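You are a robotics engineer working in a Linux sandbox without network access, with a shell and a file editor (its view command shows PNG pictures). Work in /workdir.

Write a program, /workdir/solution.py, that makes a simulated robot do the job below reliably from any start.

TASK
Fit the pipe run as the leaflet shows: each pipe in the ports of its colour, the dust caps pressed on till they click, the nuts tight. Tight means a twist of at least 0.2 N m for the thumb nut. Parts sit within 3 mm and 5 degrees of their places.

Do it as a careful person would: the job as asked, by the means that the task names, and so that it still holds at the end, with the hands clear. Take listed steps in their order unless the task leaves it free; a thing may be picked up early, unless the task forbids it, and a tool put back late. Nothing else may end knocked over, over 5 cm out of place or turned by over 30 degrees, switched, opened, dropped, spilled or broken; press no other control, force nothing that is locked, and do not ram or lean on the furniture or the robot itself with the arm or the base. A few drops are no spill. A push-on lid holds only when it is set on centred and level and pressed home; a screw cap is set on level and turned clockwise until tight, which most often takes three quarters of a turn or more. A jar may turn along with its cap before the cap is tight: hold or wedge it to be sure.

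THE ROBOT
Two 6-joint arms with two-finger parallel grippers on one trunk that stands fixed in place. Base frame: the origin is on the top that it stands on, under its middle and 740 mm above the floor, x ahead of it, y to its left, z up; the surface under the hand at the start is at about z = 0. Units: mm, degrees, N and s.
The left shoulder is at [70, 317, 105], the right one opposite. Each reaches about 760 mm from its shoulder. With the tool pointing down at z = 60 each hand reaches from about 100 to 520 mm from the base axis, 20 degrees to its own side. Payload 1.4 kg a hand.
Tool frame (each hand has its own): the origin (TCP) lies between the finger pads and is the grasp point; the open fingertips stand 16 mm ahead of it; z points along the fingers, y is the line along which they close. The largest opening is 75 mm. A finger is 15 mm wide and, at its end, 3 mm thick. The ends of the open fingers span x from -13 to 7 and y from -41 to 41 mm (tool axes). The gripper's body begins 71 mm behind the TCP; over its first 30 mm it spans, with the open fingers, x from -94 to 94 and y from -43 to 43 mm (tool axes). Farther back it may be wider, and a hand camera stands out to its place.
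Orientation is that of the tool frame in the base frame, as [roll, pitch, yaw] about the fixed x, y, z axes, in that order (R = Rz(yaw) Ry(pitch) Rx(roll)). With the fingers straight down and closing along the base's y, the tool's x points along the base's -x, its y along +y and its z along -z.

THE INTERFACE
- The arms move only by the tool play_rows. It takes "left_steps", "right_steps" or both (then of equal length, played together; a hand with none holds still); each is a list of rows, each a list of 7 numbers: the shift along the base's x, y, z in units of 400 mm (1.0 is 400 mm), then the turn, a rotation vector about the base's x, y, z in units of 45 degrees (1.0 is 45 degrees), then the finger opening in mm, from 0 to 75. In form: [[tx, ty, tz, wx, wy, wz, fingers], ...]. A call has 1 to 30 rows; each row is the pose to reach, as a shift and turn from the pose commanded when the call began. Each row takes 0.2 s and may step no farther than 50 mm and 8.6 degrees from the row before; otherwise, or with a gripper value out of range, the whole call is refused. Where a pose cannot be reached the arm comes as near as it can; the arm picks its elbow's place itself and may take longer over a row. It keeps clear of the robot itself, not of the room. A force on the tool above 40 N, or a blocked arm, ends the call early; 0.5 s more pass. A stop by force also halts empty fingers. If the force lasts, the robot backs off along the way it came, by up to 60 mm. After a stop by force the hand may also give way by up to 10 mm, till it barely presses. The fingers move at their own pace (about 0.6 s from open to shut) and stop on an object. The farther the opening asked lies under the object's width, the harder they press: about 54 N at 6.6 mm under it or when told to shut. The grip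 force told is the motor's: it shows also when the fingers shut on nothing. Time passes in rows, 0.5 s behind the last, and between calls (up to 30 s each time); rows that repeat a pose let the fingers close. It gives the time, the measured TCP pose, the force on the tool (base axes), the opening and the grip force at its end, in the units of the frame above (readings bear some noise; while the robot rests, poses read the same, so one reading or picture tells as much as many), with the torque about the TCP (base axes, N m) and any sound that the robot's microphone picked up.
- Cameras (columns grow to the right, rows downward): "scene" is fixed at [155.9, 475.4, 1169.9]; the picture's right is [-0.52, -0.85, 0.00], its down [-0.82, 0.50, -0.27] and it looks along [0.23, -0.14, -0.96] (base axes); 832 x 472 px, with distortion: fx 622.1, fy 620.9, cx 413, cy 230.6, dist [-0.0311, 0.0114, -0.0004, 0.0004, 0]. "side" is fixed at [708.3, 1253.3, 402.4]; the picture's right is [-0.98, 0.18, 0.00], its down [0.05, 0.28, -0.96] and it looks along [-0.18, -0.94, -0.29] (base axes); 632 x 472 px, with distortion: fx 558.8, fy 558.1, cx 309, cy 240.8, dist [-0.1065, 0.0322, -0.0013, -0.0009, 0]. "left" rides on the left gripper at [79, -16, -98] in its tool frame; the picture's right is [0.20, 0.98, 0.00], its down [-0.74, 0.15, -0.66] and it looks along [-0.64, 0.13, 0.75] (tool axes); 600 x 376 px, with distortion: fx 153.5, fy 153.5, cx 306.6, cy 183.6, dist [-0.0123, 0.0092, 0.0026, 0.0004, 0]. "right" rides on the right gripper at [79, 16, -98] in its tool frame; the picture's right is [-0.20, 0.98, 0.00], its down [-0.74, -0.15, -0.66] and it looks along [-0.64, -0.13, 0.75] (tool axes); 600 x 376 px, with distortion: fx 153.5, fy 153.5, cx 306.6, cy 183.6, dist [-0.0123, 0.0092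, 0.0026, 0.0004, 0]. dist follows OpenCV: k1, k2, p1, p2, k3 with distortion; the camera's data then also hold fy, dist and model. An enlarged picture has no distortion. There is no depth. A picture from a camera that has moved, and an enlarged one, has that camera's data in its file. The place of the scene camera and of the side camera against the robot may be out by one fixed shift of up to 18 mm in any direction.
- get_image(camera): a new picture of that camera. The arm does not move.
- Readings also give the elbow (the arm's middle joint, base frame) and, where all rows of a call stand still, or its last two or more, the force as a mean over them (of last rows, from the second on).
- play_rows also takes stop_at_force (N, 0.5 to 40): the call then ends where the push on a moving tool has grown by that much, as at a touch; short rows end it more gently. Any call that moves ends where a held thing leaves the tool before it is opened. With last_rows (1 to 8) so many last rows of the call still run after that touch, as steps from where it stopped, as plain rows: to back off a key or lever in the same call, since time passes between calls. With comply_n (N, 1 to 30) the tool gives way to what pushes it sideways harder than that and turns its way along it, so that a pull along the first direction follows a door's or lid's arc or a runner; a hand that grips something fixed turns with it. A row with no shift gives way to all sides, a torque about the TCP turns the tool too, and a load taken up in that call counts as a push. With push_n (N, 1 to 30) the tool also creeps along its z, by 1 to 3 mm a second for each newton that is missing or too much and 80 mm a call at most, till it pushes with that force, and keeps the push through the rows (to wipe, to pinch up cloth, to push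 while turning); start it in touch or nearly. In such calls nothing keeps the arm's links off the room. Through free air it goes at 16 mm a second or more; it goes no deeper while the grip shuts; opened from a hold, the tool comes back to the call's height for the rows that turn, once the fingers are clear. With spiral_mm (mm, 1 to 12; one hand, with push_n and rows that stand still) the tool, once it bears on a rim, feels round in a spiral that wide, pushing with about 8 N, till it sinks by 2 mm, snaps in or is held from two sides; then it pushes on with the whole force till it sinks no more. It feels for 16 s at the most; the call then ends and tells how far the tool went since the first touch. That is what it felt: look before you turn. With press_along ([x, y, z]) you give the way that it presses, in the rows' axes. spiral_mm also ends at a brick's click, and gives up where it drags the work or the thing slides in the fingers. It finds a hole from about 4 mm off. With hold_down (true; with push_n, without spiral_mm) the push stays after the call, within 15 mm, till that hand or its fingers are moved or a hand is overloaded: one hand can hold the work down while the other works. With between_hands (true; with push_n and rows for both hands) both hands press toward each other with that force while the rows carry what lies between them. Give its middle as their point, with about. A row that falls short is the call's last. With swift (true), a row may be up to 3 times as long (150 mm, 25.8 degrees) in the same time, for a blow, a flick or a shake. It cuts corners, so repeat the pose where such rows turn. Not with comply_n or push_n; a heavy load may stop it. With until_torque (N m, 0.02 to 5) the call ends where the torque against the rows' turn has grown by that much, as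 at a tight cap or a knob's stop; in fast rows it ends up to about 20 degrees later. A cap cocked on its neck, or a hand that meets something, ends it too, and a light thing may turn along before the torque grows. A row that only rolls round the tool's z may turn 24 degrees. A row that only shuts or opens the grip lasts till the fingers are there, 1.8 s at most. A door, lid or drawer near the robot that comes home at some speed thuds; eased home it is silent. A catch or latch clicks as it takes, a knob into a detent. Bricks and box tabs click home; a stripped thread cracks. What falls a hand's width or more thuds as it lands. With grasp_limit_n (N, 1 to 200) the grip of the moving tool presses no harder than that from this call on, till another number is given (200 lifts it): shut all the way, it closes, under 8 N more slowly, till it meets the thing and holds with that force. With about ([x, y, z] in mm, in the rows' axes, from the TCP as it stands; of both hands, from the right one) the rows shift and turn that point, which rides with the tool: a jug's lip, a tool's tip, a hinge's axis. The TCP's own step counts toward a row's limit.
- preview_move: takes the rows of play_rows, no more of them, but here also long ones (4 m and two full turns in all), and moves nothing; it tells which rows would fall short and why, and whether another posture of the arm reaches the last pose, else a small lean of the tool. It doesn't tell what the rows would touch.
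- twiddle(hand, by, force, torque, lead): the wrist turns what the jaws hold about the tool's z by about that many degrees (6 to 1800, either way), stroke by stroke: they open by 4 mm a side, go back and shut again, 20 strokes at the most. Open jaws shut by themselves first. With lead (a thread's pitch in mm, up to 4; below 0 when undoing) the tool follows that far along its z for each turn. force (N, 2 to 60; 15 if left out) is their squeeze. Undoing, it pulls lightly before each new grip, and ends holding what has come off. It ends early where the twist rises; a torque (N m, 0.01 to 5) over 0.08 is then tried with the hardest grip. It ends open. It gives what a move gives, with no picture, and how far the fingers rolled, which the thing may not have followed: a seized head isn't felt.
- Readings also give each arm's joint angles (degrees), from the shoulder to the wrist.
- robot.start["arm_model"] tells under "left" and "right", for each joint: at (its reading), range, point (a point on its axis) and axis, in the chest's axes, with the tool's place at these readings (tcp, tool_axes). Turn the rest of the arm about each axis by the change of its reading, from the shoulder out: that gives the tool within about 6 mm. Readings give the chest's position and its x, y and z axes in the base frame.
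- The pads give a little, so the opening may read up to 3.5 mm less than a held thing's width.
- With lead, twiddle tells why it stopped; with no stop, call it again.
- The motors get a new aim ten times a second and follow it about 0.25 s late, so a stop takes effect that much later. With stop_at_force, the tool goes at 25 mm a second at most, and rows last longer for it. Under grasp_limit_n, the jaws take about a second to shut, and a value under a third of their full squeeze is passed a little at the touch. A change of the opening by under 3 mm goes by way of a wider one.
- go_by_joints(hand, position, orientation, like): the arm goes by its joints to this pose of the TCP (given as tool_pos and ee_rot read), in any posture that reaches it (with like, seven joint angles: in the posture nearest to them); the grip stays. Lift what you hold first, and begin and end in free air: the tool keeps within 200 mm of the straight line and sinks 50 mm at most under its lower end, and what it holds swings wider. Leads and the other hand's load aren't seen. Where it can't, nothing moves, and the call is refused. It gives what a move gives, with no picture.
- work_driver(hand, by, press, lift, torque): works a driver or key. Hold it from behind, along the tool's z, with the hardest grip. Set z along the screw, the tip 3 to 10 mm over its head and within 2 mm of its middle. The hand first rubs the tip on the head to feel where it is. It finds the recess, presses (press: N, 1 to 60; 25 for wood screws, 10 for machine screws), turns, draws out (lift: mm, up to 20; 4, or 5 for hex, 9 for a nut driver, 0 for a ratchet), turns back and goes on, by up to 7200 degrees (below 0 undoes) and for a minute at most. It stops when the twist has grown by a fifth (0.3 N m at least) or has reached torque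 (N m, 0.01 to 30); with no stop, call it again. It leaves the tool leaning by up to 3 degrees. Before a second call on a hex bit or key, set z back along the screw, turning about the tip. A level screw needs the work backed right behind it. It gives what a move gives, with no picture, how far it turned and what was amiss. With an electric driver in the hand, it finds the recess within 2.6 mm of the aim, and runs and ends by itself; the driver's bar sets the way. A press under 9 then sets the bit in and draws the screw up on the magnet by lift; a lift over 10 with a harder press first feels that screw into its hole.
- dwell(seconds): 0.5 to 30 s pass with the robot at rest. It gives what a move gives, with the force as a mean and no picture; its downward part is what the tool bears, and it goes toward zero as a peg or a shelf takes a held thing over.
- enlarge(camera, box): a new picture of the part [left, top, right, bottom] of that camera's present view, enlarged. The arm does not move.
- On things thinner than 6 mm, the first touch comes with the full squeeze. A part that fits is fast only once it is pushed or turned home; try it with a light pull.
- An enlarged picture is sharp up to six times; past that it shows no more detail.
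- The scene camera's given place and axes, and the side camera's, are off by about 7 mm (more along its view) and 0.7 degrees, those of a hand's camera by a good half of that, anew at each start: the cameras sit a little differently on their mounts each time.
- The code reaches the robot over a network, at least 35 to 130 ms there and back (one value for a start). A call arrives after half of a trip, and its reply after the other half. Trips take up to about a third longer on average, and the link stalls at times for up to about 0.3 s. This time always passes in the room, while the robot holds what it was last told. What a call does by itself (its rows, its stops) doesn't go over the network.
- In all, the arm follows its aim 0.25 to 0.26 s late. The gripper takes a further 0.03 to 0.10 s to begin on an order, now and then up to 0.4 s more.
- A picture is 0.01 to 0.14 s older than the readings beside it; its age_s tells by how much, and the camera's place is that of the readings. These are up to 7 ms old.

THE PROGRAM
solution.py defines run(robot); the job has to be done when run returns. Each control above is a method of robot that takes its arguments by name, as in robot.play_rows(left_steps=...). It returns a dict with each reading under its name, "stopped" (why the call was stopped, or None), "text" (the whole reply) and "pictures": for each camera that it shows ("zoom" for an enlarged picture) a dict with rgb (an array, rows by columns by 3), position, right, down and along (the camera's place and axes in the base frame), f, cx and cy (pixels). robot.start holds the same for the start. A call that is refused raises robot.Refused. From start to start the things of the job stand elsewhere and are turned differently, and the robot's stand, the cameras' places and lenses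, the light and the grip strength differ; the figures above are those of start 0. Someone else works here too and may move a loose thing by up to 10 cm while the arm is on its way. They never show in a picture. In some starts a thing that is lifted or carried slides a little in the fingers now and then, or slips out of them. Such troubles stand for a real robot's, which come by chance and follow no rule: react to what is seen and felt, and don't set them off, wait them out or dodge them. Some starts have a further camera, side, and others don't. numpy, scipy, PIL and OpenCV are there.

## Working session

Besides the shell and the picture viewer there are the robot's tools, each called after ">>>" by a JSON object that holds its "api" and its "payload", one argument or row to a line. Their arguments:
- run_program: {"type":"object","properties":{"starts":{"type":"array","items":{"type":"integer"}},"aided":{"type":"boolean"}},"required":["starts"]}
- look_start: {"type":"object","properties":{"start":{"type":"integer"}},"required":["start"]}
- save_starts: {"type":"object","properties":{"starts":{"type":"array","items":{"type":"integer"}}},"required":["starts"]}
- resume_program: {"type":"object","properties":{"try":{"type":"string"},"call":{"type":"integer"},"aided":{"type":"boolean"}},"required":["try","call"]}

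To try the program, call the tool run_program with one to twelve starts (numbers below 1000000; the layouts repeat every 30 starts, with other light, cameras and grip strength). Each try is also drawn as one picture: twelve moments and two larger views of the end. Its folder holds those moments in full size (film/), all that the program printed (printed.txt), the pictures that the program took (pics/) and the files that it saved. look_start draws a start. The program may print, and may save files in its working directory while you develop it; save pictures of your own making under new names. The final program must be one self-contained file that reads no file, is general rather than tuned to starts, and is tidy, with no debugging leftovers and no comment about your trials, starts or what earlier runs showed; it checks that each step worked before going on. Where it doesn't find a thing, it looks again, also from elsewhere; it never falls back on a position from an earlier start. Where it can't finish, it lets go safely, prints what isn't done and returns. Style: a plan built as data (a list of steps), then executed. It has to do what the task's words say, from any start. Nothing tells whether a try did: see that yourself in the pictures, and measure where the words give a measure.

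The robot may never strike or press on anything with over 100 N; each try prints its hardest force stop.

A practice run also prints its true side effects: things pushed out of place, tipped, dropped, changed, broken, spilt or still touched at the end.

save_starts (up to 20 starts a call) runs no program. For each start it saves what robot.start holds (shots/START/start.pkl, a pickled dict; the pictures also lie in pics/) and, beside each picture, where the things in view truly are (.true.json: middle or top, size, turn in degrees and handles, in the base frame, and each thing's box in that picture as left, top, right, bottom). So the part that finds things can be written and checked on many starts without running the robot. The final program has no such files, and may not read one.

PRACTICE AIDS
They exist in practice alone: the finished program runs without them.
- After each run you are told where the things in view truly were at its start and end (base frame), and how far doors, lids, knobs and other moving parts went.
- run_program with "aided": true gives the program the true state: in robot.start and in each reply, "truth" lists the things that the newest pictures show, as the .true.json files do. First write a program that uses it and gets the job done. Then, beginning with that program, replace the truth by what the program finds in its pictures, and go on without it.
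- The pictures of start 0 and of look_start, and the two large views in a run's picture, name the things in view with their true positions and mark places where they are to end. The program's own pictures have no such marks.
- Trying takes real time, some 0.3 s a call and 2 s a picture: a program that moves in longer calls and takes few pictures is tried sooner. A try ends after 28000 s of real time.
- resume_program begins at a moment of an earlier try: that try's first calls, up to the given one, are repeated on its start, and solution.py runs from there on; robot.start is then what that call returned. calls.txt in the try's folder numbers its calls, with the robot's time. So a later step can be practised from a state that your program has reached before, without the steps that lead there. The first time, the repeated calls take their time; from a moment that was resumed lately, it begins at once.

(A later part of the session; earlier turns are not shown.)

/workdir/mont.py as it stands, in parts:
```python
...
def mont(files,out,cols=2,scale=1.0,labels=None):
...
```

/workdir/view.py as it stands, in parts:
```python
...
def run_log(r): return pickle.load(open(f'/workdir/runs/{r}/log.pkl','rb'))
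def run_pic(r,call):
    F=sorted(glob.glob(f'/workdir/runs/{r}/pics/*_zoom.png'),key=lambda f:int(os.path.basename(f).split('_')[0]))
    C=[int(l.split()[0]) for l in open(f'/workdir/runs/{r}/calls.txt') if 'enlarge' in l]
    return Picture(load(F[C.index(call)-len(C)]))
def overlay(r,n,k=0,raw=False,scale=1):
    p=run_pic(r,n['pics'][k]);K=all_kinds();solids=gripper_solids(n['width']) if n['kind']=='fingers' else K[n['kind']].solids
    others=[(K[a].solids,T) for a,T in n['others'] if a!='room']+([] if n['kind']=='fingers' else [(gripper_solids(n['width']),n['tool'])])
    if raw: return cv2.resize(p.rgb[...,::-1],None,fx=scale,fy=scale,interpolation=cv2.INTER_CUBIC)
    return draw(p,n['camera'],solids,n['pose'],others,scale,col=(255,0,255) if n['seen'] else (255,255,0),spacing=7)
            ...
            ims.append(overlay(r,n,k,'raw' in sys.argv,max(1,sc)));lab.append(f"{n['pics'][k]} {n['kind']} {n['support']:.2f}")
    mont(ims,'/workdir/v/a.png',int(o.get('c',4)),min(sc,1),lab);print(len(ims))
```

>>> {"api": "run_program", "payload": {
  "starts": [1,2,4,5,6,7,8,9]
}}

```text
start 1: the program ran to its end; ended at 252 s after 182 calls; force stops 0; side effects: none; picture: runs/011_start1/film.png
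truly, at the start (base frame, mm): red banded pipe middle [342.0, 595.0, 27.0], turned 0.0 degrees; yellow banded pipe middle [226.0, 455.0, 23.0], turned 6.0 degrees; blue banded pipe middle [342.0, 558.0, 27.0], turned 0.0 degrees; green banded pipe middle [342.0, 669.0, 39.0], turned 0.0 degrees; purple banded pipe middle [342.0, 632.0, 39.0], turned 0.0 degrees; black clamp block middle [242.0, 0.0, 9.0], turned 178.0 degrees; black clamp block middle [401.0, 31.0, 9.0], turned -103.0 degrees; brown clamp block middle [135.0, -180.0, 12.0], turned -87.0 degrees; brown clamp block middle [419.0, 230.0, 12.0], turned 179.0 degrees; cream clamp block middle [84.0, 159.0, 8.0], turned -129.0 degrees; cream clamp block middle [358.0, -29.0, 8.0], turned -92.0 degrees; thumb nut middle [65.0, -57.0, 10.0], turned 111.0 degrees; thumb nut middle [391.0, -223.0, 10.0], turned -130.0 degrees; thumb nut middle [395.0, -96.0, 10.0], turned 103.0 degrees; thumb nut middle [569.0, -7.0, 10.0], turned 68.0 degrees; dust cap middle [514.0, -92.0, 9.0], turned 143.0 degrees
truly, at the end (base frame, mm): red banded pipe middle [342.0, 595.0, 27.0], turned 0.0 degrees; yellow banded pipe middle [226.0, 455.0, 23.0], turned 6.0 degrees; blue banded pipe middle [342.0, 558.0, 27.0], turned 0.0 degrees; green banded pipe middle [342.0, 669.0, 39.0], turned 0.0 degrees; purple banded pipe middle [342.0, 632.0, 39.0], turned 0.0 degrees; black clamp block middle [242.0, 0.0, 9.0], turned 178.0 degrees; black clamp block middle [401.0, 31.0, 9.0], turned -103.0 degrees; brown clamp block middle [135.0, -180.0, 12.0], turned -87.0 degrees; brown clamp block middle [419.0, 230.0, 12.0], turned 179.0 degrees; cream clamp block middle [84.0, 159.0, 8.0], turned -129.0 degrees; cream clamp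 block middle [358.0, -29.0, 8.0], turned -92.0 degrees; thumb nut middle [65.0, -57.0, 10.0], turned 111.0 degrees; thumb nut middle [391.0, -223.0, 10.0], turned -130.0 degrees; thumb nut middle [395.0, -96.0, 10.0], turned 103.0 degrees; thumb nut middle [569.0, -7.0, 10.0], turned 68.0 degrees; dust cap middle [514.0, -92.0, 9.0], turned 143.0 degrees
le "solution.py", line 1976, in run
    job.fill(seat, skill)
    ~~~~~~~~^^^^^^^^^^^^^
  File "solution.py", line 1841, in fill
    self.recover(handling)
    ~~~~~~~~~~~~^^^^^^^^^^
  File "solution.py", line 1857, in recover
    raise Trouble("not found again")
<run_path>.Trouble: not found again

1 251.1 87 501.52800607681274

start 2: the program ran to its end; ended at 910 s after 664 calls; force stops 0; side effects: pipe nut is still touched; picture: runs/011_start2/film.png
truly, at the start (base frame, mm): red banded pipe middle [342.0, 95.0, 27.0], turned 0.0 degrees; yellow banded pipe middle [343.0, -41.0, 23.0], turned 174.0 degrees; blue banded pipe middle [342.0, 58.0, 27.0], turned 0.0 degrees; green banded pipe middle [342.0, 169.0, 39.0], turned 0.0 degrees; purple banded pipe middle [342.0, 132.0, 39.0], turned 0.0 degrees; black clamp block middle [204.0, -662.0, 9.0], turned -88.0 degrees; black clamp block middle [416.0, -499.0, 9.0], turned -28.0 degrees; brown clamp block middle [218.0, -466.0, 12.0], turned 45.0 degrees; brown clamp block middle [544.0, -615.0, 12.0], turned -39.0 degrees; cream clamp block middle [140.0, -561.0, 8.0], turned -99.0 degrees; cream clamp block middle [312.0, -510.0, 8.0], turned -8.0 degrees; thumb nut middle [454.0, -640.0, 10.0], turned 44.0 degrees; thumb nut middle [416.0, -760.0, 10.0], turned 134.0 degrees; thumb nut middle [322.0, -639.0, 10.0], turned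 -77.0 degrees; thumb nut middle [432.0, -325.0, 10.0], turned 32.0 degrees; dust cap middle [384.0, -704.0, 9.0], turned 5.0 degrees
truly, at the end (base frame, mm): red banded pipe middle [277.0, -220.0, 43.0], turned 90.0 degrees; yellow banded pipe middle [307.0, -220.0, 43.0], turned -90.0 degrees; blue banded pipe middle [337.0, -220.0, 43.0], turned -90.0 degrees; green banded pipe middle [292.0, -219.0, 55.0], turned -90.0 degrees; purple banded pipe middle [322.0, -220.0, 55.0], turned -90.0 degrees; black clamp block middle [307.0, -174.0, 49.0], turned -90.0 degrees; black clamp block middle [307.0, -264.0, 49.0], turned 90.0 degrees; brown clamp block middle [307.0, -176.0, 70.0], turned 90.0 degrees; brown clamp block middle [307.0, -264.0, 70.0], turned -90.0 degrees; cream clamp block middle [306.0, -175.0, 90.0], turned -90.0 degrees; cream clamp block middle [307.0, -265.0, 90.0], turned 90.0 degrees; thumb nut middle [454.0, -640.0, 10.0], turned 44.0 degrees; thumb nut middle [416.0, -760.0, 10.0], turned 134.0 degrees; thumb nut middle [322.0, -639.0, 10.0], turned -77.0 degrees; thumb nut middle [363.0, -175.0, 115.0], turned -50.0 degrees; dust cap middle [246.0, -72.0, 43.0], turned 105.0 degrees
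Traceback (most recent call last):
  File "solution.py", line 1976, in run
    job.fill(seat, skill)
    ~~~~~~~~^^^^^^^^^^^^^
  File "solution.py", line 1835, in fill
    return skill(handling, seat)
  File "solution.py", line 1798, in screw_on
    raise KeyError
KeyError

15 910.0 193 1387.3885190486908

start 4: the program ran to its end; ended at 890 s after 633 calls; force stops 0; side effects: pipe nut is still touched; picture: runs/011_start4/film.png
truly, at the start (base frame, mm): red banded pipe middle [400.0, 440.0, 23.0], turned -157.0 degrees; yellow banded pipe middle [366.0, 108.0, 25.0], turned -49.0 degrees; blue banded pipe middle [342.0, 258.0, 27.0], turned 0.0 degrees; green banded pipe middle [342.0, 369.0, 39.0], turned 0.0 degrees; purple banded pipe middle [342.0, 332.0, 39.0], turned 0.0 degrees; black clamp block middle [230.0, -251.0, 9.0], turned -86.0 degrees; black clamp block middle [421.0, -255.0, 9.0], turned -92.0 degrees; brown clamp block middle [291.0, -303.0, 12.0], turned -87.0 degrees; brown clamp block middle [260.0, -544.0, 12.0], turned 100.0 degrees; cream clamp block middle [256.0, -360.0, 8.0], turned -83.0 degrees; cream clamp block middle [539.0, -336.0, 8.0], turned -98.0 degrees; thumb nut middle [169.0, 21.0, 10.0], turned -19.0 degrees; thumb nut middle [17.0, -194.0, 10.0], turned 24.0 degrees; thumb nut middle [310.0, -437.0, 10.0], turned 13.0 degrees; thumb nut middle [81.0, -426.0, 10.0], turned -161.0 degrees; dust cap middle [419.0, -307.0, 9.0], turned 57.0 degrees
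truly, at the end (base frame, mm): red banded pipe middle [277.0, -20.0, 43.0], turned 90.0 degrees; yellow banded pipe middle [307.0, -21.0, 43.0], turned -90.0 degrees; blue banded pipe middle [337.0, -20.0, 43.0], turned -90.0 degrees; green banded pipe middle [292.0, -20.0, 55.0], turned -90.0 degrees; purple banded pipe middle [322.0, -20.0, 55.0], turned -90.0 degrees; black clamp block middle [307.0, -65.0, 49.0], turned -90.0 degrees; black clamp block middle [307.0, 24.0, 49.0], turned -90.0 degrees; brown clamp block middle [307.0, 24.0, 70.0], turned -90.0 degrees; brown clamp block middle [307.0, -66.0, 70.0], turned 90.0 degrees; cream clamp block middle [307.0, 24.0, 90.0], turned -90.0 degrees; cream clamp block middle [308.0, -66.0, 90.0], turned -90.0 degrees; thumb nut middle [363.0, 25.0, 115.0], turned -29.0 degrees; thumb nut middle [17.0, -194.0, 10.0], turned 24.0 degrees; thumb nut middle [310.0, -437.0, 10.0], turned 13.0 degrees; thumb nut middle [81.0, -426.0, 10.0], turned -161.0 degrees; dust cap middle [246.0, -168.0, 43.0], turned 96.0 degrees
Traceback (most recent call last):
  File "solution.py", line 1976, in run
    job.fill(seat, skill)
    ~~~~~~~~^^^^^^^^^^^^^
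  File "solution.py", line 1835, in fill
    return skill(handling, seat)
  File "solution.py", line 1798, in screw_on
    raise KeyError
KeyError

15 889.8 182 1331.263337612152

start 5: the program ran to its end; ended at 878 s after 651 calls; force stops 0; side effects: pipe upper is still touched; picture: runs/011_start5/film.png
truly, at the start (base frame, mm): red banded pipe middle [326.0, 159.0, 24.0], turned -12.0 degrees; yellow banded pipe middle [342.0, 221.0, 27.0], turned 0.0 degrees; blue banded pipe middle [342.0, 258.0, 27.0], turned 0.0 degrees; green banded pipe middle [342.0, 369.0, 39.0], turned 0.0 degrees; purple banded pipe middle [342.0, 332.0, 39.0], turned 0.0 degrees; black clamp block middle [435.0, -21.0, 9.0], turned -174.0 degrees; black clamp block middle [423.0, -248.0, 9.0], turned -90.0 degrees; brown clamp block middle [318.0, -349.0, 12.0], turned 171.0 degrees; brown clamp block middle [449.0, -292.0, 12.0], turned -85.0 degrees; cream clamp block middle [154.0, -490.0, 8.0], turned 28.0 degrees; cream clamp block middle [72.0, -131.0, 8.0], turned -60.0 degrees; thumb nut middle [443.0, -161.0, 10.0], turned 71.0 degrees; thumb nut middle [122.0, -232.0, 10.0], turned -27.0 degrees; thumb nut middle [245.0, -254.0, 10.0], turned -93.0 degrees; thumb nut middle [525.0, -395.0, 10.0], turned -108.0 degrees; dust cap middle [444.0, -208.0, 9.0], turned -123.0 degrees
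truly, at the end (base frame, mm): red banded pipe middle [277.0, -19.0, 43.0], turned -90.0 degrees; yellow banded pipe middle [307.0, -20.0, 43.0], turned -90.0 degrees; blue banded pipe middle [337.0, -20.0, 43.0], turned -90.0 degrees; green banded pipe middle [291.0, -19.0, 62.0], turned -90.0 degrees; purple banded pipe middle [322.0, -19.0, 55.0], turned -90.0 degrees; black clamp block middle [307.0, 26.0, 49.0], turned -90.0 degrees; black clamp block middle [307.0, -65.0, 49.0], turned -90.0 degrees; brown clamp block middle [307.0, -65.0, 70.0], turned 90.0 degrees; brown clamp block middle [306.0, 25.0, 70.0], turned -90.0 degrees; cream clamp block middle [154.0, -490.0, 8.0], turned 28.0 degrees; cream clamp block middle [306.0, 24.0, 98.0], turned -90.0 degrees; thumb nut middle [443.0, -161.0, 10.0], turned 71.0 degrees; thumb nut middle [245.0, -254.0, 10.0], turned -93.0 degrees; thumb nut middle [525.0, -395.0, 10.0], turned -108.0 degrees; dust cap middle [246.0, -168.0, 43.0], turned -162.0 degrees; dust cap middle [368.0, -168.0, 43.0], turned 75.0 degrees
  File "solution.py", line 1976, in run
    job.fill(seat, skill)
    ~~~~~~~~^^^^^^^^^^^^^
  File "solution.py", line 1841, in fill
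    self.recover(handling)
    ~~~~~~~~~~~~^^^^^^^^^^
  File "solution.py", line 1848, in recover
    raise Trouble("still holding")
<run_path>.Trouble: still holding

13 878.4 169 1333.4873640537262

start 6: the program ran to its end; ended at 1022 s after 712 calls; force stops 0; side effects: pipe nut is still touched; picture: runs/011_start6/film.png
truly, at the start (base frame, mm): red banded pipe middle [342.0, 445.0, 27.0], turned 0.0 degrees; yellow banded pipe middle [323.0, 621.0, 23.0], turned 159.0 degrees; blue banded pipe middle [280.0, 315.0, 23.0], turned -178.0 degrees; green banded pipe middle [342.0, 519.0, 39.0], turned 0.0 degrees; purple banded pipe middle [342.0, 482.0, 39.0], turned 0.0 degrees; black clamp block middle [265.0, -93.0, 9.0], turned -85.0 degrees; black clamp block middle [434.0, -109.0, 9.0], turned -91.0 degrees; brown clamp block middle [355.0, -412.0, 12.0], turned -113.0 degrees; brown clamp block middle [455.0, -157.0, 12.0], turned 87.0 degrees; cream clamp block middle [261.0, -190.0, 8.0], turned 79.0 degrees; cream clamp block middle [529.0, -209.0, 8.0], turned -91.0 degrees; thumb nut middle [165.0, -36.0, 10.0], turned -35.0 degrees; thumb nut middle [380.0, -286.0, 10.0], turned 28.0 degrees; thumb nut middle [634.0, -202.0, 10.0], turned 5.0 degrees; thumb nut middle [57.0, -160.0, 10.0], turned -105.0 degrees; dust cap middle [503.0, -273.0, 9.0], turned -122.0 degrees
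truly, at the end (base frame, mm): red banded pipe middle [278.0, 130.0, 43.0], turned -90.0 degrees; yellow banded pipe middle [308.0, 131.0, 43.0], turned 90.0 degrees; blue banded pipe middle [337.0, 130.0, 43.0], turned 90.0 degrees; green banded pipe middle [292.0, 130.0, 55.0], turned -90.0 degrees; purple banded pipe middle [322.0, 129.0, 55.0], turned -90.0 degrees; black clamp block middle [308.0, 175.0, 49.0], turned -90.0 degrees; black clamp block middle [308.0, 84.0, 49.0], turned -90.0 degrees; brown clamp block middle [307.0, 85.0, 70.0], turned -90.0 degrees; brown clamp block middle [307.0, 175.0, 70.0], turned -90.0 degrees; cream clamp block middle [307.0, 176.0, 90.0], turned 90.0 degrees; cream clamp block middle [307.0, 85.0, 90.0], turned -90.0 degrees; thumb nut middle [363.0, 175.0, 115.0], turned -43.0 degrees; thumb nut middle [380.0, -286.0, 10.0], turned 28.0 degrees; thumb nut middle [634.0, -202.0, 10.0], turned 5.0 degrees; thumb nut middle [57.0, -160.0, 10.0], turned -105.0 degrees; dust cap middle [246.0, -18.0, 43.0], turned 29.0 degrees
Traceback (most recent call last):
  File "solution.py", line 1976, in run
    job.fill(seat, skill)
    ~~~~~~~~^^^^^^^^^^^^^
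  File "solution.py", line 1835, in fill
    return skill(handling, seat)
  File "solution.py", line 1798, in screw_on
    raise KeyError
KeyError

15 1021.9 197 1465.3337116241455

start 7: the program ran to its end; ended at 240 s after 186 calls; force stops 0; side effects: none; picture: runs/011_start7/film.png
truly, at the start (base frame, mm): red banded pipe middle [238.0, 790.0, 23.0], turned -170.0 degrees; yellow banded pipe middle [342.0, 521.0, 27.0], turned 0.0 degrees; blue banded pipe middle [439.0, 374.0, 23.0], turned 75.0 degrees; green banded pipe middle [342.0, 669.0, 39.0], turned 0.0 degrees; purple banded pipe middle [342.0, 632.0, 39.0], turned 0.0 degrees; black clamp block middle [147.0, -12.0, 9.0], turned -110.0 degrees; black clamp block middle [419.0, 110.0, 9.0], turned -175.0 degrees; brown clamp block middle [356.0, -249.0, 12.0], turned -173.0 degrees; brown clamp block middle [459.0, -6.0, 12.0], turned -94.0 degrees; cream clamp block middle [278.0, -64.0, 8.0], turned 2.0 degrees; cream clamp block middle [410.0, -65.0, 8.0], turned -80.0 degrees; thumb nut middle [155.0, 277.0, 10.0], turned -94.0 degrees; thumb nut middle [173.0, 95.0, 10.0], turned -52.0 degrees; thumb nut middle [125.0, -186.0, 10.0], turned -87.0 degrees; thumb nut middle [265.0, -175.0, 10.0], turned -170.0 degrees; dust cap middle [404.0, -121.0, 9.0], turned 128.0 degrees
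truly, at the end (base frame, mm): red banded pipe middle [238.0, 790.0, 23.0], turned -170.0 degrees; yellow banded pipe middle [342.0, 521.0, 27.0], turned 0.0 degrees; blue banded pipe middle [439.0, 374.0, 23.0], turned 75.0 degrees; green banded pipe middle [342.0, 669.0, 39.0], turned 0.0 degrees; purple banded pipe middle [342.0, 632.0, 39.0], turned 0.0 degrees; black clamp block middle [147.0, -12.0, 9.0], turned -110.0 degrees; black clamp block middle [419.0, 110.0, 9.0], turned -175.0 degrees; brown clamp block middle [356.0, -249.0, 12.0], turned -173.0 degrees; brown clamp block middle [459.0, -6.0, 12.0], turned -94.0 degrees; cream clamp block middle [278.0, -64.0, 8.0], turned 2.0 degrees; cream clamp block middle [410.0, -65.0, 8.0], turned -80.0 degrees; thumb nut middle [155.0, 277.0, 10.0], turned -94.0 degrees; thumb nut middle [173.0, 95.0, 10.0], turned -52.0 degrees; thumb nut middle [125.0, -186.0, 10.0], turned -87.0 degrees; thumb nut middle [265.0, -175.0, 10.0], turned -170.0 degrees; dust cap middle [368.0, 428.0, 43.0], turned -163.0 degrees
le "solution.py", line 1976, in run
    job.fill(seat, skill)
    ~~~~~~~~^^^^^^^^^^^^^
  File "solution.py", line 1841, in fill
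    self.recover(handling)
    ~~~~~~~~~~~~^^^^^^^^^^
  File "solution.py", line 1857, in recover
    raise Trouble("not found again")
<run_path>.Trouble: not found again

1 240.1 79 469.47167015075684

start 8: the program ran to its end; ended at 884 s after 608 calls; force stops 0; side effects: pipe nut is still touched; picture: runs/011_start8/film.png
truly, at the start (base frame, mm): red banded pipe middle [342.0, 395.0, 27.0], turned 0.0 degrees; yellow banded pipe middle [342.0, 321.0, 27.0], turned 0.0 degrees; blue banded pipe middle [342.0, 358.0, 27.0], turned 0.0 degrees; green banded pipe middle [342.0, 469.0, 39.0], turned 0.0 degrees; purple banded pipe middle [342.0, 432.0, 39.0], turned 0.0 degrees; black clamp block middle [265.0, -149.0, 9.0], turned -90.0 degrees; black clamp block middle [422.0, -166.0, 9.0], turned -86.0 degrees; brown clamp block middle [189.0, -197.0, 12.0], turned -94.0 degrees; brown clamp block middle [412.0, -352.0, 12.0], turned -111.0 degrees; cream clamp block middle [343.0, -528.0, 8.0], turned -112.0 degrees; cream clamp block middle [490.0, -237.0, 8.0], turned -96.0 degrees; thumb nut middle [234.0, -411.0, 10.0], turned 113.0 degrees; thumb nut middle [586.0, -170.0, 10.0], turned -9.0 degrees; thumb nut middle [300.0, -366.0, 10.0], turned 46.0 degrees; thumb nut middle [173.0, -372.0, 10.0], turned -38.0 degrees; dust cap middle [304.0, -192.0, 9.0], turned 69.0 degrees
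truly, at the end (base frame, mm): red banded pipe middle [277.0, 80.0, 43.0], turned -90.0 degrees; yellow banded pipe middle [307.0, 80.0, 43.0], turned -90.0 degrees; blue banded pipe middle [337.0, 80.0, 43.0], turned -90.0 degrees; green banded pipe middle [292.0, 80.0, 55.0], turned -90.0 degrees; purple banded pipe middle [322.0, 79.0, 55.0], turned -90.0 degrees; black clamp block middle [307.0, 124.0, 49.0], turned 90.0 degrees; black clamp block middle [307.0, 34.0, 49.0], turned -90.0 degrees; brown clamp block middle [308.0, 124.0, 70.0], turned 90.0 degrees; brown clamp block middle [307.0, 34.0, 70.0], turned -90.0 degrees; cream clamp block middle [308.0, 124.0, 90.0], turned -90.0 degrees; cream clamp block middle [307.0, 35.0, 90.0], turned -90.0 degrees; thumb nut middle [234.0, -411.0, 10.0], turned 113.0 degrees; thumb nut middle [586.0, -170.0, 10.0], turned -9.0 degrees; thumb nut middle [363.0, 125.0, 115.0], turned 87.0 degrees; thumb nut middle [173.0, -372.0, 10.0], turned -38.0 degrees; dust cap middle [246.0, 228.0, 43.0], turned 137.0 degrees
Traceback (most recent call last):
  File "solution.py", line 1976, in run
    job.fill(seat, skill)
    ~~~~~~~~^^^^^^^^^^^^^
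  File "solution.py", line 1835, in fill
    return skill(handling, seat)
  File "solution.py", line 1798, in screw_on
    raise KeyError
KeyError

15 884.0 179 1361.8880507946014

start 9: the program ran to its end; ended at 233 s after 163 calls; force stops 0; side effects: none; picture: runs/011_start9/film.png
truly, at the start (base frame, mm): red banded pipe middle [248.0, 618.0, 23.0], turned -159.0 degrees; yellow banded pipe middle [342.0, 371.0, 27.0], turned 0.0 degrees; blue banded pipe middle [330.0, 269.0, 25.0], turned 148.0 degrees; green banded pipe middle [342.0, 519.0, 39.0], turned 0.0 degrees; purple banded pipe middle [342.0, 482.0, 39.0], turned 0.0 degrees; black clamp block middle [424.0, -410.0, 9.0], turned 116.0 degrees; black clamp block middle [470.0, -109.0, 9.0], turned 88.0 degrees; brown clamp block middle [249.0, -378.0, 12.0], turned 1.0 degrees; brown clamp block middle [589.0, -217.0, 12.0], turned -90.0 degrees; cream clamp block middle [125.0, 0.0, 8.0], turned -13.0 degrees; cream clamp block middle [310.0, -167.0, 8.0], turned 120.0 degrees; thumb nut middle [451.0, -301.0, 10.0], turned -65.0 degrees; thumb nut middle [195.0, 109.0, 10.0], turned 67.0 degrees; thumb nut middle [444.0, -47.0, 10.0], turned -66.0 degrees; thumb nut middle [346.0, -67.0, 10.0], turned -50.0 degrees; dust cap middle [337.0, -288.0, 9.0], turned -2.0 degrees
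truly, at the end (base frame, mm): red banded pipe middle [248.0, 618.0, 23.0], turned -159.0 degrees; yellow banded pipe middle [342.0, 371.0, 27.0], turned 0.0 degrees; blue banded pipe middle [330.0, 267.0, 25.0], turned 146.0 degrees; green banded pipe middle [342.0, 519.0, 39.0], turned 0.0 degrees; purple banded pipe middle [342.0, 482.0, 39.0], turned 0.0 degrees; black clamp block middle [424.0, -410.0, 9.0], turned 116.0 degrees; black clamp block middle [470.0, -109.0, 9.0], turned 88.0 degrees; brown clamp block middle [249.0, -378.0, 12.0], turned 1.0 degrees; brown clamp block middle [589.0, -217.0, 12.0], turned -90.0 degrees; cream clamp block middle [125.0, 0.0, 8.0], turned -13.0 degrees; cream clamp block middle [310.0, -167.0, 8.0], turned 120.0 degrees; thumb nut middle [451.0, -301.0, 10.0], turned -65.0 degrees; thumb nut middle [195.0, 109.0, 10.0], turned 67.0 degrees; thumb nut middle [444.0, -47.0, 10.0], turned -66.0 degrees; thumb nut middle [346.0, -67.0, 10.0], turned -50.0 degrees; dust cap middle [337.0, -288.0, 9.0], turned -2.0 degrees
le "solution.py", line 1976, in run
    job.fill(seat, skill)
    ~~~~~~~~^^^^^^^^^^^^^
  File "solution.py", line 1841, in fill
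    self.recover(handling)
    ~~~~~~~~~~~~^^^^^^^^^^
  File "solution.py", line 1857, in recover
    raise Trouble("not found again")
<run_path>.Trouble: not found again

0 232.3 81 461.20080637931824
```

```bash
cd /workdir; for s in 1 2 4 5 6 7 8 9; do echo "== $s"; grep "TROUBLE\|STOPPED\|SLID\|RIM\|nut \(rests\|turned\|pulled\)\|NO sup" runs/011_start$s/log.txt | grep -v identify | cut -c1-170 | head -16; done
```

```text
== 1
[127 183s] correct l dust cap pic [127] NO sup 0.18 n 61 moved [-0.2  0.1 -0.   0.   0.  -0. ] at [ 127. -101.   22.]
[131 189s] correct l dust cap pic [131] NO sup 0.20 n 60 moved [-0.2  0.1  0.   0.   0.  -0. ] at [360. 130.  58.]
[134 191s] correct l dust cap pic [134] NO sup 0.19 n 60 moved [-0.2  0.1  0.   0.   0.  -0. ] at [360. 131.  47.]
[152 211s] correct l dust cap pic [152] NO sup 0.02 n 88 moved [ 0.1  0.   1.8 -0.   0.1  0. ] at [362. 129.  35.]
[152 211s] TROUBLE Lost the dust cap is not on its seat
== 2
[149 214s] ON RIM [0. 0.] [0.   0.05 9.12]
[161 225s] ON RIM [0. 0.] [ 0.25 -0.12  9.51]
[192 266s] hold across 1.86 sup 0.63 [ 1.85 -0.08  0.27 -0.03 -0.69  0.  ] SLID
[355 488s] hold across 2.39 sup 0.75 [ 0.8  -0.09  1.52  0.16 -0.34  0.11] SLID
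[421 579s] correct r brown block pic [421] NO sup 0.11 n 168 moved [ 1.   0.1  0.3 -0.  -1.2  0.2] at [ 548. -618.   34.]
[425 587s] correct r brown block pic [425] NO sup 0.09 n 168 moved [ 0.9  0.1  0.3 -0.  -1.2  0.2] at [  87. -479.   26.]
[486 671s] hold across 7.04 sup 0.68 [-0.61  0.02  2.65  0.27 -1.7   0.05] SLID
[517 713s] hold across 5.09 sup 0.76 [-0.38 -0.26  2.25  0.04 -1.11 -0.2 ] SLID
[606 834s] correct r thumb nut pic [606] NO sup 0.45 n 87 moved [-0.1 -1.2  0.2 -0.  -0.   0. ] at [ 431. -321.    0.]
[606 834s] TROUBLE Lost the thumb nut is not where it was
[620 853s] correct r thumb nut pic [620] NO sup 0.48 n 89 moved [-0.1 -0.1  0.3  0.  -0.   0. ] at [ 430. -321.    0.]
[620 853s] TROUBLE Lost the thumb nut is not where it was
[655 900s] nut rests [-1.6   0.16  7.81] 0.90 []
[656 901s] nut rests [-1.65  0.15  7.49] 3.04 []
[657 903s] nut turned -20 [-1.25  0.35  7.3 ] -10.13 [-0.68 -1.4   2.11 -2.15 -0.75 -1.06] []
[659 905s] nut turned -40 [0.04 0.89 7.31] -9.04 [-0.67 -1.17  1.83 -1.58 -0.95 -1.21] []
== 4
[70 103s] correct r dust cap pic [70] NO sup 0.22 n 65 moved [ 0.6 -0.   0.8 -0.  -0.1 -0. ] at [ 209. -437.   27.]
[77 114s] correct r dust cap pic [77] NO sup 0.21 n 63 moved [ 0. -0.  0. -0. -0.  0.] at [375. 122.  45.]
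[134 191s] correct r dust cap pic [134] NO sup 0.37 n 88 moved [ 1.7  1.3 -0.6  0.  -0.   0. ] at [ 395. -362.   -1.]
[134 191s] TROUBLE Lost the dust cap is not where it was
[292 410s] hold across 3.64 sup 0.49 [ 0.61 -0.11  1.88 -0.07 -0.87 -0.09] SLID
[366 514s] hold across 1.62 sup 0.68 [-0.66 -0.09  0.46 -0.28  0.87  0.1 ] SLID
[496 694s] hold across 1.61 sup 0.74 [-1.18 -0.25  2.34  0.08  0.49 -0.33] SLID
[592 832s] correct l thumb nut pic [592] NO sup 0.59 n 85 moved [ 0.4  2.1 -0.1 -0.  -0.   0. ] at [177.  20.  -0.]
[592 832s] TROUBLE Lost the thumb nut is not where it was
[624 879s] nut rests [-1.56  0.17 10.46] 2.33 []
[625 881s] nut rests [-1.49  0.19  8.06] 2.39 []
[626 883s] nut turned -20 [-1.52 -0.99  8.08] -5.83 [ 0.74 -0.8   1.43 -1.49 -0.94 -0.92] []
[628 885s] nut turned -40 [-0.96 -0.49  8.26] 0.25 [ 0.74  0.87 -0.54  0.27 -1.17 -1.16] []
[630 887s] nut turned -60 [-0.88 -0.08  7.95] 0.63 [ 0.59  0.97 -0.83  0.55 -0.97 -1.25] []
[632 888s] nut pulled 0.52 [-1.9  2.5 -8.7]
== 5
[67 101s] hold across 1.72 sup 0.37 [-3.54 -0.18  0.4  -0.05  1.11 -0.04] SLID
[288 413s] hold across 2.19 sup 0.70 [-0.77  0.14  1.   -0.3   1.21  0.58] SLID
[452 639s] hold across 1.52 sup 0.80 [-0.52 -0.41  0.97  0.11 -0.14 -0.36] SLID
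[456 647s] hold across 1.55 sup 0.70 [-0.11  0.54  0.41  0.04 -0.1   0.32] SLID
[509 711s] ON RIM [0. 0.] [ 1.1   0.16 12.17  1.07  0.21  8.12]
[510 711s] hold across 5.68 sup 0.71 [-0.14 -0.03  2.09  0.   -1.41 -0.06] SLID
[530 733s] ON RIM [0. 0.] [ 0.9   0.29 13.14  0.87  0.38  8.98]
[531 733s] hold across 5.50 sup 0.68 [-0.06 -0.05  1.81  0.   -1.43 -0.04] SLID
[549 753s] ON RIM [1.5 0. ] [ 1.92 -0.49 11.67  1.92 -0.29 10.23]
[550 753s] hold across 4.79 sup 0.70 [ 0.06 -0.05  1.44  0.   -1.26 -0.03] SLID
[571 776s] ON RIM [0.  1.5] [ 0.81  1.51 12.35  0.77  1.44  7.69]
[572 776s] hold across 5.60 sup 0.69 [-0.44  0.03  2.33  0.   -1.38 -0.  ] SLID
[575 778s] hold across 3.71 sup 0.68 [ 0.4  -0.15  0.64  0.08 -1.06 -0.14] SLID
[651 878s] TROUBLE Trouble the cream block jams
== 6
[181 266s] correct r dust cap pic [181] NO sup 0.32 n 82 moved [ 0.8 -0.6 -0.6  0.   0.  -0. ] at [ 500. -282.   -1.]
[181 266s] TROUBLE Lost the dust cap is not where it was
[194 287s] correct r dust cap pic [194] NO sup 0.37 n 83 moved [ 0.2 -0.9 -0.3 -0.   0.   0. ] at [ 500. -281.   -0.]
[194 287s] TROUBLE Lost the dust cap is not where it was
[357 518s] TROUBLE Lost something is in the way of the fingers at the blue pipe
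[429 626s] hold across 2.01 sup 0.76 [-1.15 -0.07 -0.02 -0.03  0.67 -0.26] SLID
[463 676s] hold across 1.65 sup 0.70 [ 0.52  0.07  1.25 -0.09 -0.36 -0.53] SLID
[554 816s] hold across 1.95 sup 0.73 [-0.21  0.46  0.8   0.3  -0.2   0.29] SLID
[703 1012s] nut rests [-1.36 -0.43  6.97] 1.56 []
[704 1014s] nut rests [-1.07 -0.6   6.84] 3.20 []
[705 1015s] nut turned -20 [-0.45 -0.37  7.33] -6.79 [-0.47 -0.72  1.41 -1.29 -0.95 -1.25] []
[707 1017s] nut turned -40 [ 0.09 -0.48  7.12] -7.27 [-0.48 -0.83  1.4  -1.13 -0.92 -1.4 ] []
[709 1019s] nut turned -60 [ 0.75 -0.23  6.93] -6.82 [-0.57 -0.73  1.3  -1.13 -0.83 -1.26] []
[711 1021s] nut pulled 0.93 [-0.6  0.2 -6.4]
== 7
[84 120s] ON RIM [0. 0.] [ 0.74 -0.01  8.44]
[100 135s] ON RIM [0. 0.] [0.6  0.37 8.53]
[159 206s] correct r dust cap pic [159] NO sup 0.02 n 43 moved [ 0.   0.1 -0.2 -0.  -0.   0. ] at [361. 127.  33.]
[159 206s] TROUBLE Lost the dust cap is not on its seat
== 8
[243 371s] hold across 1.69 sup 0.69 [ 1.99  0.05  0.06 -0.05 -0.83  0.09] SLID
[379 563s] correct r brown block pic [379] NO sup 0.51 n 159 moved [-0.  -0.1  0.3 -0.  -0.  -0.1] at [ 179. -198.    0.]
[379 563s] TROUBLE Lost the brown block is not where it was
[397 593s] hold across 2.28 sup 0.57 [-0.68 -0.02 -1.1  -0.15  1.64  0.34] SLID
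[401 603s] hold across 2.24 sup 0.64 [-0.7   0.17 -1.31  0.1   1.37 -0.09] SLID
[429 642s] hold across 6.81 sup 0.60 [-1.5   0.21 -2.67  0.06  4.15  0.49] SLID
[462 691s] hold across 1.72 sup 0.68 [-0.34  0.35  1.11  0.24 -0.1   0.27] SLID
[494 733s] hold across 3.90 sup 0.63 [-1.18  0.33  0.04 -0.12  1.17  0.28] SLID
[599 874s] nut rests [-0.95  0.29  8.09] 2.51 []
[600 875s] nut rests [-1.31  0.22  7.17] 3.71 []
[601 877s] nut turned -20 [-1.22  0.14  8.14] -3.06 [ 0.65 -0.3   0.72 -0.87 -1.15 -1.29] []
[603 879s] nut turned -40 [-0.85  0.3   7.51] 1.51 [ 0.59  1.34 -1.46  1.01 -1.16 -1.62] []
[605 881s] nut turned -60 [-0.35  0.55  7.2 ] 0.98 [ 0.56  1.15 -1.14  0.88 -1.18 -1.65] []
[607 883s] nut pulled 1.46 [ 1.7  4.  -4.7]
== 9
[93 139s] hold across 1.85 sup 0.42 [ 1.65  0.17  0.82  0.07 -2.41 -0.01] SLID
[134 188s] correct l dust cap pic [134] NO sup 0.33 n 84 moved [ 0.2 -0.1  0.4 -0.   0.1 -0. ] at [361. 276.  34.]
[134 188s] TROUBLE Lost the dust cap is not on its seat
```

```bash
cd /workdir; cat > mv.py <<'E'
# python3 mv.py cols scale [raw] run:call ... : overlays for listed (run, picture call) pairs -> v/a.png
from view import *
c,sc=int(sys.argv[1]),float(sys.argv[2]);ims=[];lab=[]
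for a in sys.argv[3:]:
    if a=='raw': continue
    r,calls=a.split(':');N=run_log(r)['notes']
    for call in map(int,calls.split(',')):
        n=[n for n in N if call in n['pics']]
        if n: ims.append(overlay(r,n[-1],n[-1]['pics'].index(call),'raw' in sys.argv,max(1,sc)));lab.append(f"{r[9:]}:{call} {n[-1]['support']:.2f}")
        else: ims.append(cv2.resize(run_pic(r,call).rgb[...,::-1],None,fx=max(1,sc),fy=max(1,sc)));lab.append(f"{r[9:]}:{call}")
mont(ims,'/workdir/v/a.png',c,min(sc,1),lab)
E
python3 mv.py 4 0.65 011_start1:127,134,152 011_start7:159 011_start9:134 011_start2:421,606,620 011_start4:70,134,592 011_start6:181 011_start8:379,429 011_start5:510 011_start2:658
```

```text
(no output)
```

View /workdir/v/a.png

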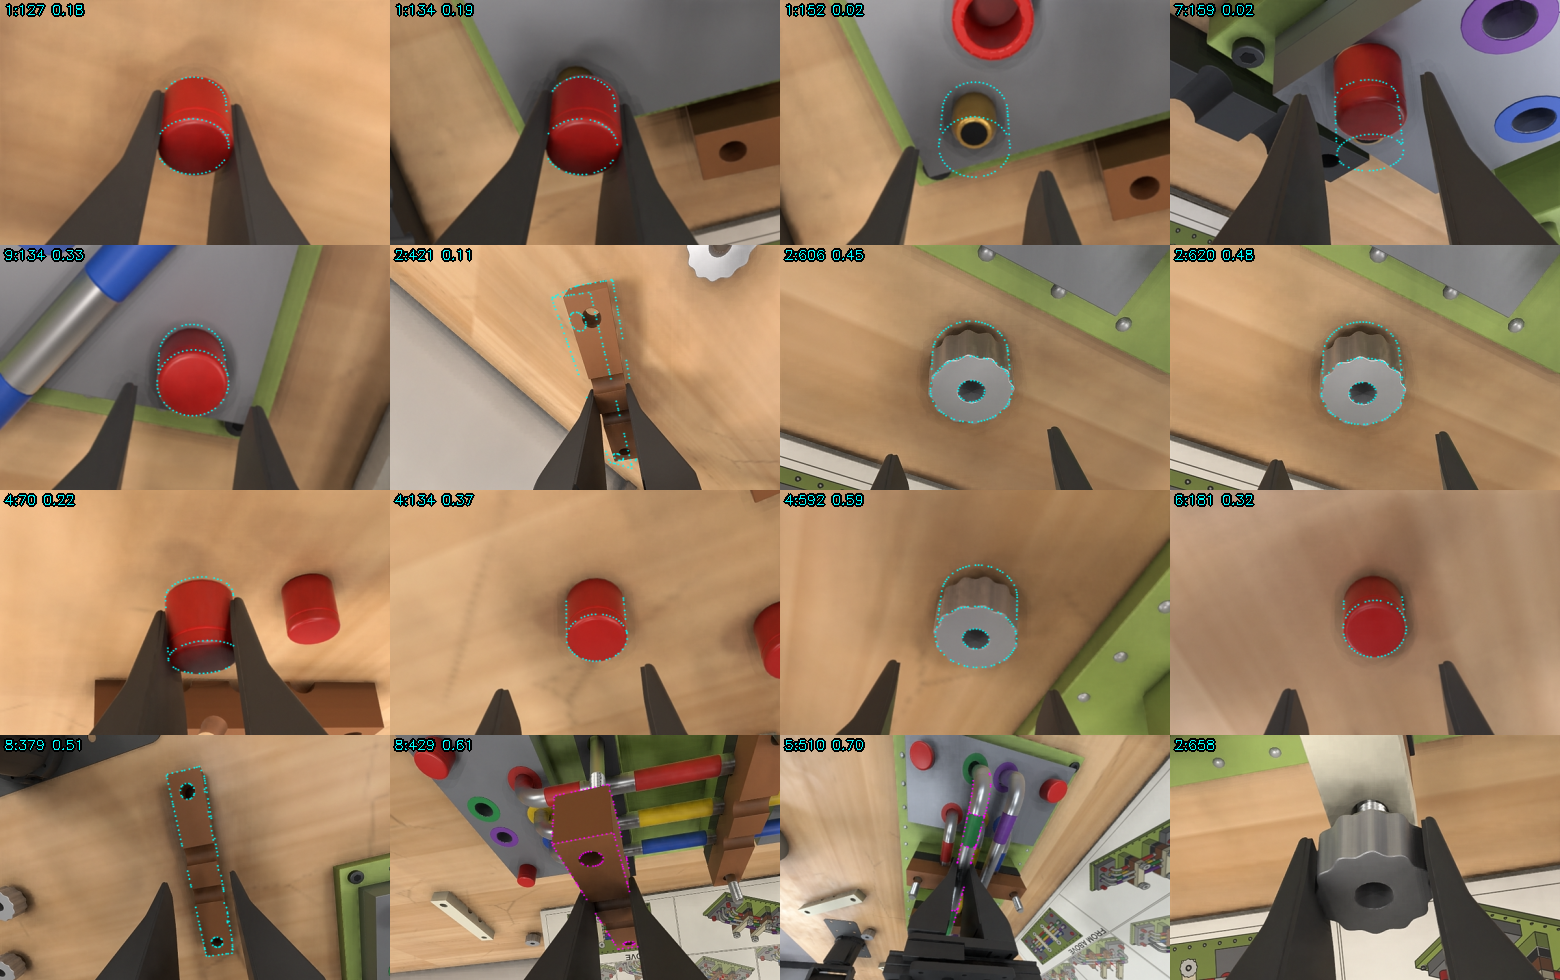

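```bash
cd /workdir; sed -n '/^\[120 /,/^\[152 /p' runs/011_start1/log.txt | cut -c1-185; echo; sed -n '/^\[13[0-9] /,/^\[159 /p' runs/011_start7/log.txt | cut -c1-185 | head -40
```

```text
[120 175s] grasp miss [0.91 2.61 2.76] push 1.08
[121 176s] grasp miss [0.81 2.93 2.46] push 2.79
[122 177s] grasp miss [0.71 2.63 2.38] push 4.32
[123 178s] grasp miss [0.12 2.44 2.3 ] push 5.79
[124 180s] grasp miss [-0.45  2.27  2.02] push 6.90
[125 181s] closed 16.80 50.90 off [ 0.   -0.    2.    0.   -0.23  0.  ]
[127 183s] hold across 0.59 sup 0.41 [-1.52  0.32  1.94  0.08 -1.93  0.  ] 
[127 183s] correct l dust cap pic [127] NO sup 0.18 n 61 moved [-0.2  0.1 -0.   0.   0.  -0. ] at [ 127. -101.   22.]
[131 189s] hold across 0.54 sup 0.44 [-1.47  0.28  1.94  0.07 -2.29 -0.  ] 
[131 189s] correct l dust cap pic [131] NO sup 0.20 n 60 moved [-0.2  0.1  0.   0.   0.  -0. ] at [360. 130.  58.]
[132 189s] correct l base plate pic [132] ok sup 0.63 n 577 moved [ 1.7 -1.4  3.8  0.4 -0.   0.3] at [299. 276.   4.]
[134 191s] hold across 0.48 sup 0.42 [-1.34  0.24  1.84  0.06 -2.33  0.  ] 
[134 191s] correct l dust cap pic [134] NO sup 0.19 n 60 moved [-0.2  0.1  0.   0.   0.  -0. ] at [360. 131.  47.]
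[135 191s] correct l base plate pic [135] ok sup 0.66 n 540 moved [ 0.  -1.5 -1.1 -0.2 -0.1 -0. ] at [299. 277.  -1.]
[136 192s] step 14.34 miss [-0.39 -0.3  14.64] lag [ 0.32 -1.47  0.54 -0.9  -0.53  0.34] F [ 4.5 -2.3  0.9] push -9.55
[137 194s] step 12.64 miss [-0.41  0.05 13.91] lag [ 0.32  0.88  0.38 -0.88  0.56 -0.63] F [-2.2  0.4  0.1] push 0.36
[138 195s] step 11.91 miss [-0.29  0.09 13.1 ] lag [ 0.32  1.05  0.41 -1.01  0.51 -0.48] F [-2.7  1.4  0.9] push 1.07
[139 196s] step 11.10 miss [ 0.74 -0.06  8.58] lag [ 0.32  0.65  0.41 -0.75  0.51  0.39] F [-1.5  0.4  0.9] push -0.65
[140 197s] step 6.58 miss [ 0.73 -0.06  8.58] lag [0.32 1.   0.41 0.63 0.51 0.39] F [ 0.2 -0.9  1.9] push 0.85
[141 198s] step 6.58 miss [-1.38 -0.06  6.54] lag [0.32 0.97 0.37 0.36 0.51 0.39] F [-1.7  0.9  0.9] push 0.73
[142 200s] lower [ 0.06 -0.22  5.99] push -7.07
[143 201s] press 4 [-0.64 -0.17  5.18] F [-1.5  1.6  5.7] push 3.33 []
[144 202s] press 8 [-0.73 -0.17  4.74] F [-0.2  0.4  8.6] push 7.33 []
[145 204s] press 12 [-0.86 -0.44  4.53] F [-0.2 -0.7 13.9] push 11.26 []
[146 205s] press 18 [-1.08 -0.43  3.59] F [ 2.2 -1.8 20.4] push 16.97 []
[147 207s] press 26 [-3.06 -0.84  1.45] F [-0.4  0.4 24.5] push 24.77 []
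[151 211s] correct l base plate pic [151] ok sup 0.63 n 549 moved [ 0.7 -0.8  0.2 -0.1 -0.1  0. ] at [299. 276.   0.]
[152 211s] correct l dust cap pic [152] NO sup 0.02 n 88 moved [ 0.1  0.   1.8 -0.   0.1  0. ] at [362. 129.  35.]

[130 172s] shows dust cap (0.61 1.00) (0.00 1.00)
[130 172s] correct r dust cap pic [130] ok sup 0.66 n 63 moved [ 1.3  2.  -1.5  0.   0.   0.1] at [ 456. -118.   -2.]
[131 174s] grasp miss [-0.76 -0.06  1.55] push 1.93
[132 176s] grasp miss [-0.53 -0.09 -0.94] push 1.61
[133 177s] closed 17.00 51.10 off [-0.84 -0.   -0.71  0.    0.24 -0.  ]
[135 179s] hold across 1.13 sup 0.45 [ 0.5  -0.11  1.03 -0.02  1.47 -0.  ] 
[135 179s] correct r dust cap pic [135] ok sup 0.40 n 60 moved [ 0.8 -0.1  0.9 -0.  -0.   0. ] at [ 455. -119.   21.]
[139 184s] hold across 0.11 sup 0.50 [ 0.03 -0.11 -0.05 -0.03  1.69 -0.01] 
[139 184s] correct r dust cap pic [139] ok sup 0.41 n 59 moved [ 0.2 -0.1 -0.1 -0.   0.2 -0. ] at [355. 118.  41.]
[140 184s] correct r base plate pic [140] ok sup 0.70 n 979 moved [-3.3  3.9  4.3  0.1  0.4 -0.6] at [304. 278.   4.]
[142 187s] hold across 0.10 sup 0.54 [ 0.08 -0.12 -0.07 -0.03  1.09 -0.01] 
[142 187s] correct r dust cap pic [142] ok sup 0.49 n 57 moved [ 0.2 -0.1 -0.1 -0.   0.1 -0. ] at [353. 117.  40.]
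[143 187s] correct r base plate pic [143] ok sup 0.69 n 967 moved [-0.1  0.3  0.8  0.   0.2  0. ] at [301. 275.   1.]
[144 189s] step 6.67 miss [-11.58   1.83   6.75] lag [-0.32  0.67 -0.45 -5.25 -0.75  1.  ] F [-3.3 -5.   1. ] push -0.38
[145 190s] step 6.75 miss [-10.95   1.25   6.66] lag [-0.32  0.7  -0.24 -7.84 -0.82  1.08] F [-1.4 -1.8  4.1] push -0.27
[146 191s] step 6.66 miss [-10.75   0.99   6.21] lag [ -0.32   0.86  -0.35 -10.15  -0.51   1.1 ] F [-3.4 -2.6  3.3] push 0.17
[147 192s] step 6.21 miss [-10.34   0.79   5.88] lag [ -0.32   1.01  -0.42 -12.4   -0.51   1.13] F [-5.1 -5.8  2.4] push 0.58
[148 193s] step 5.88 miss [-9.82  1.09  5.45] lag [ -0.32   1.16  -0.53 -14.5    0.5    1.09] F [-4.  -5.6  3.3] push 1.00
[149 195s] step 3.45 miss [-9.44  1.51  4.65] lag [ -0.32   1.43  -0.53 -16.66   0.3    1.12] F [-6.4 -9.5  3.3] push 1.77
[150 196s] press 4 [-13.05   1.85  -3.03] F [4.8 5.4 8.4] push 4.08 []
[151 198s] press 8 [-13.6    1.85  -4.79] F [-0.6  0.6  9.2] push 9.45 []
[152 199s] press 12 [-14.11   1.83  -6.11] F [-5.8 -7.1 10.6] push 11.99 []
[153 200s] press 18 [-14.66   1.75  -8.25] F [-0.3  1.9 21.2] push 17.59 []
[154 202s] press 26 [-15.64   2.2  -11.6 ] F [-0.6  2.1 28.5] push 24.75 []
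[158 206s] correct r base plate pic [158] ok sup 0.71 n 956 moved [ 0.1 -0.4  0.6 -0.1  0.  -0. ] at [301. 275.   1.]
[159 206s] correct r dust cap pic [159] NO sup 0.02 n 43 moved [ 0.   0.1 -0.2 -0.  -0.   0. ] at [361. 127.  33.]
```

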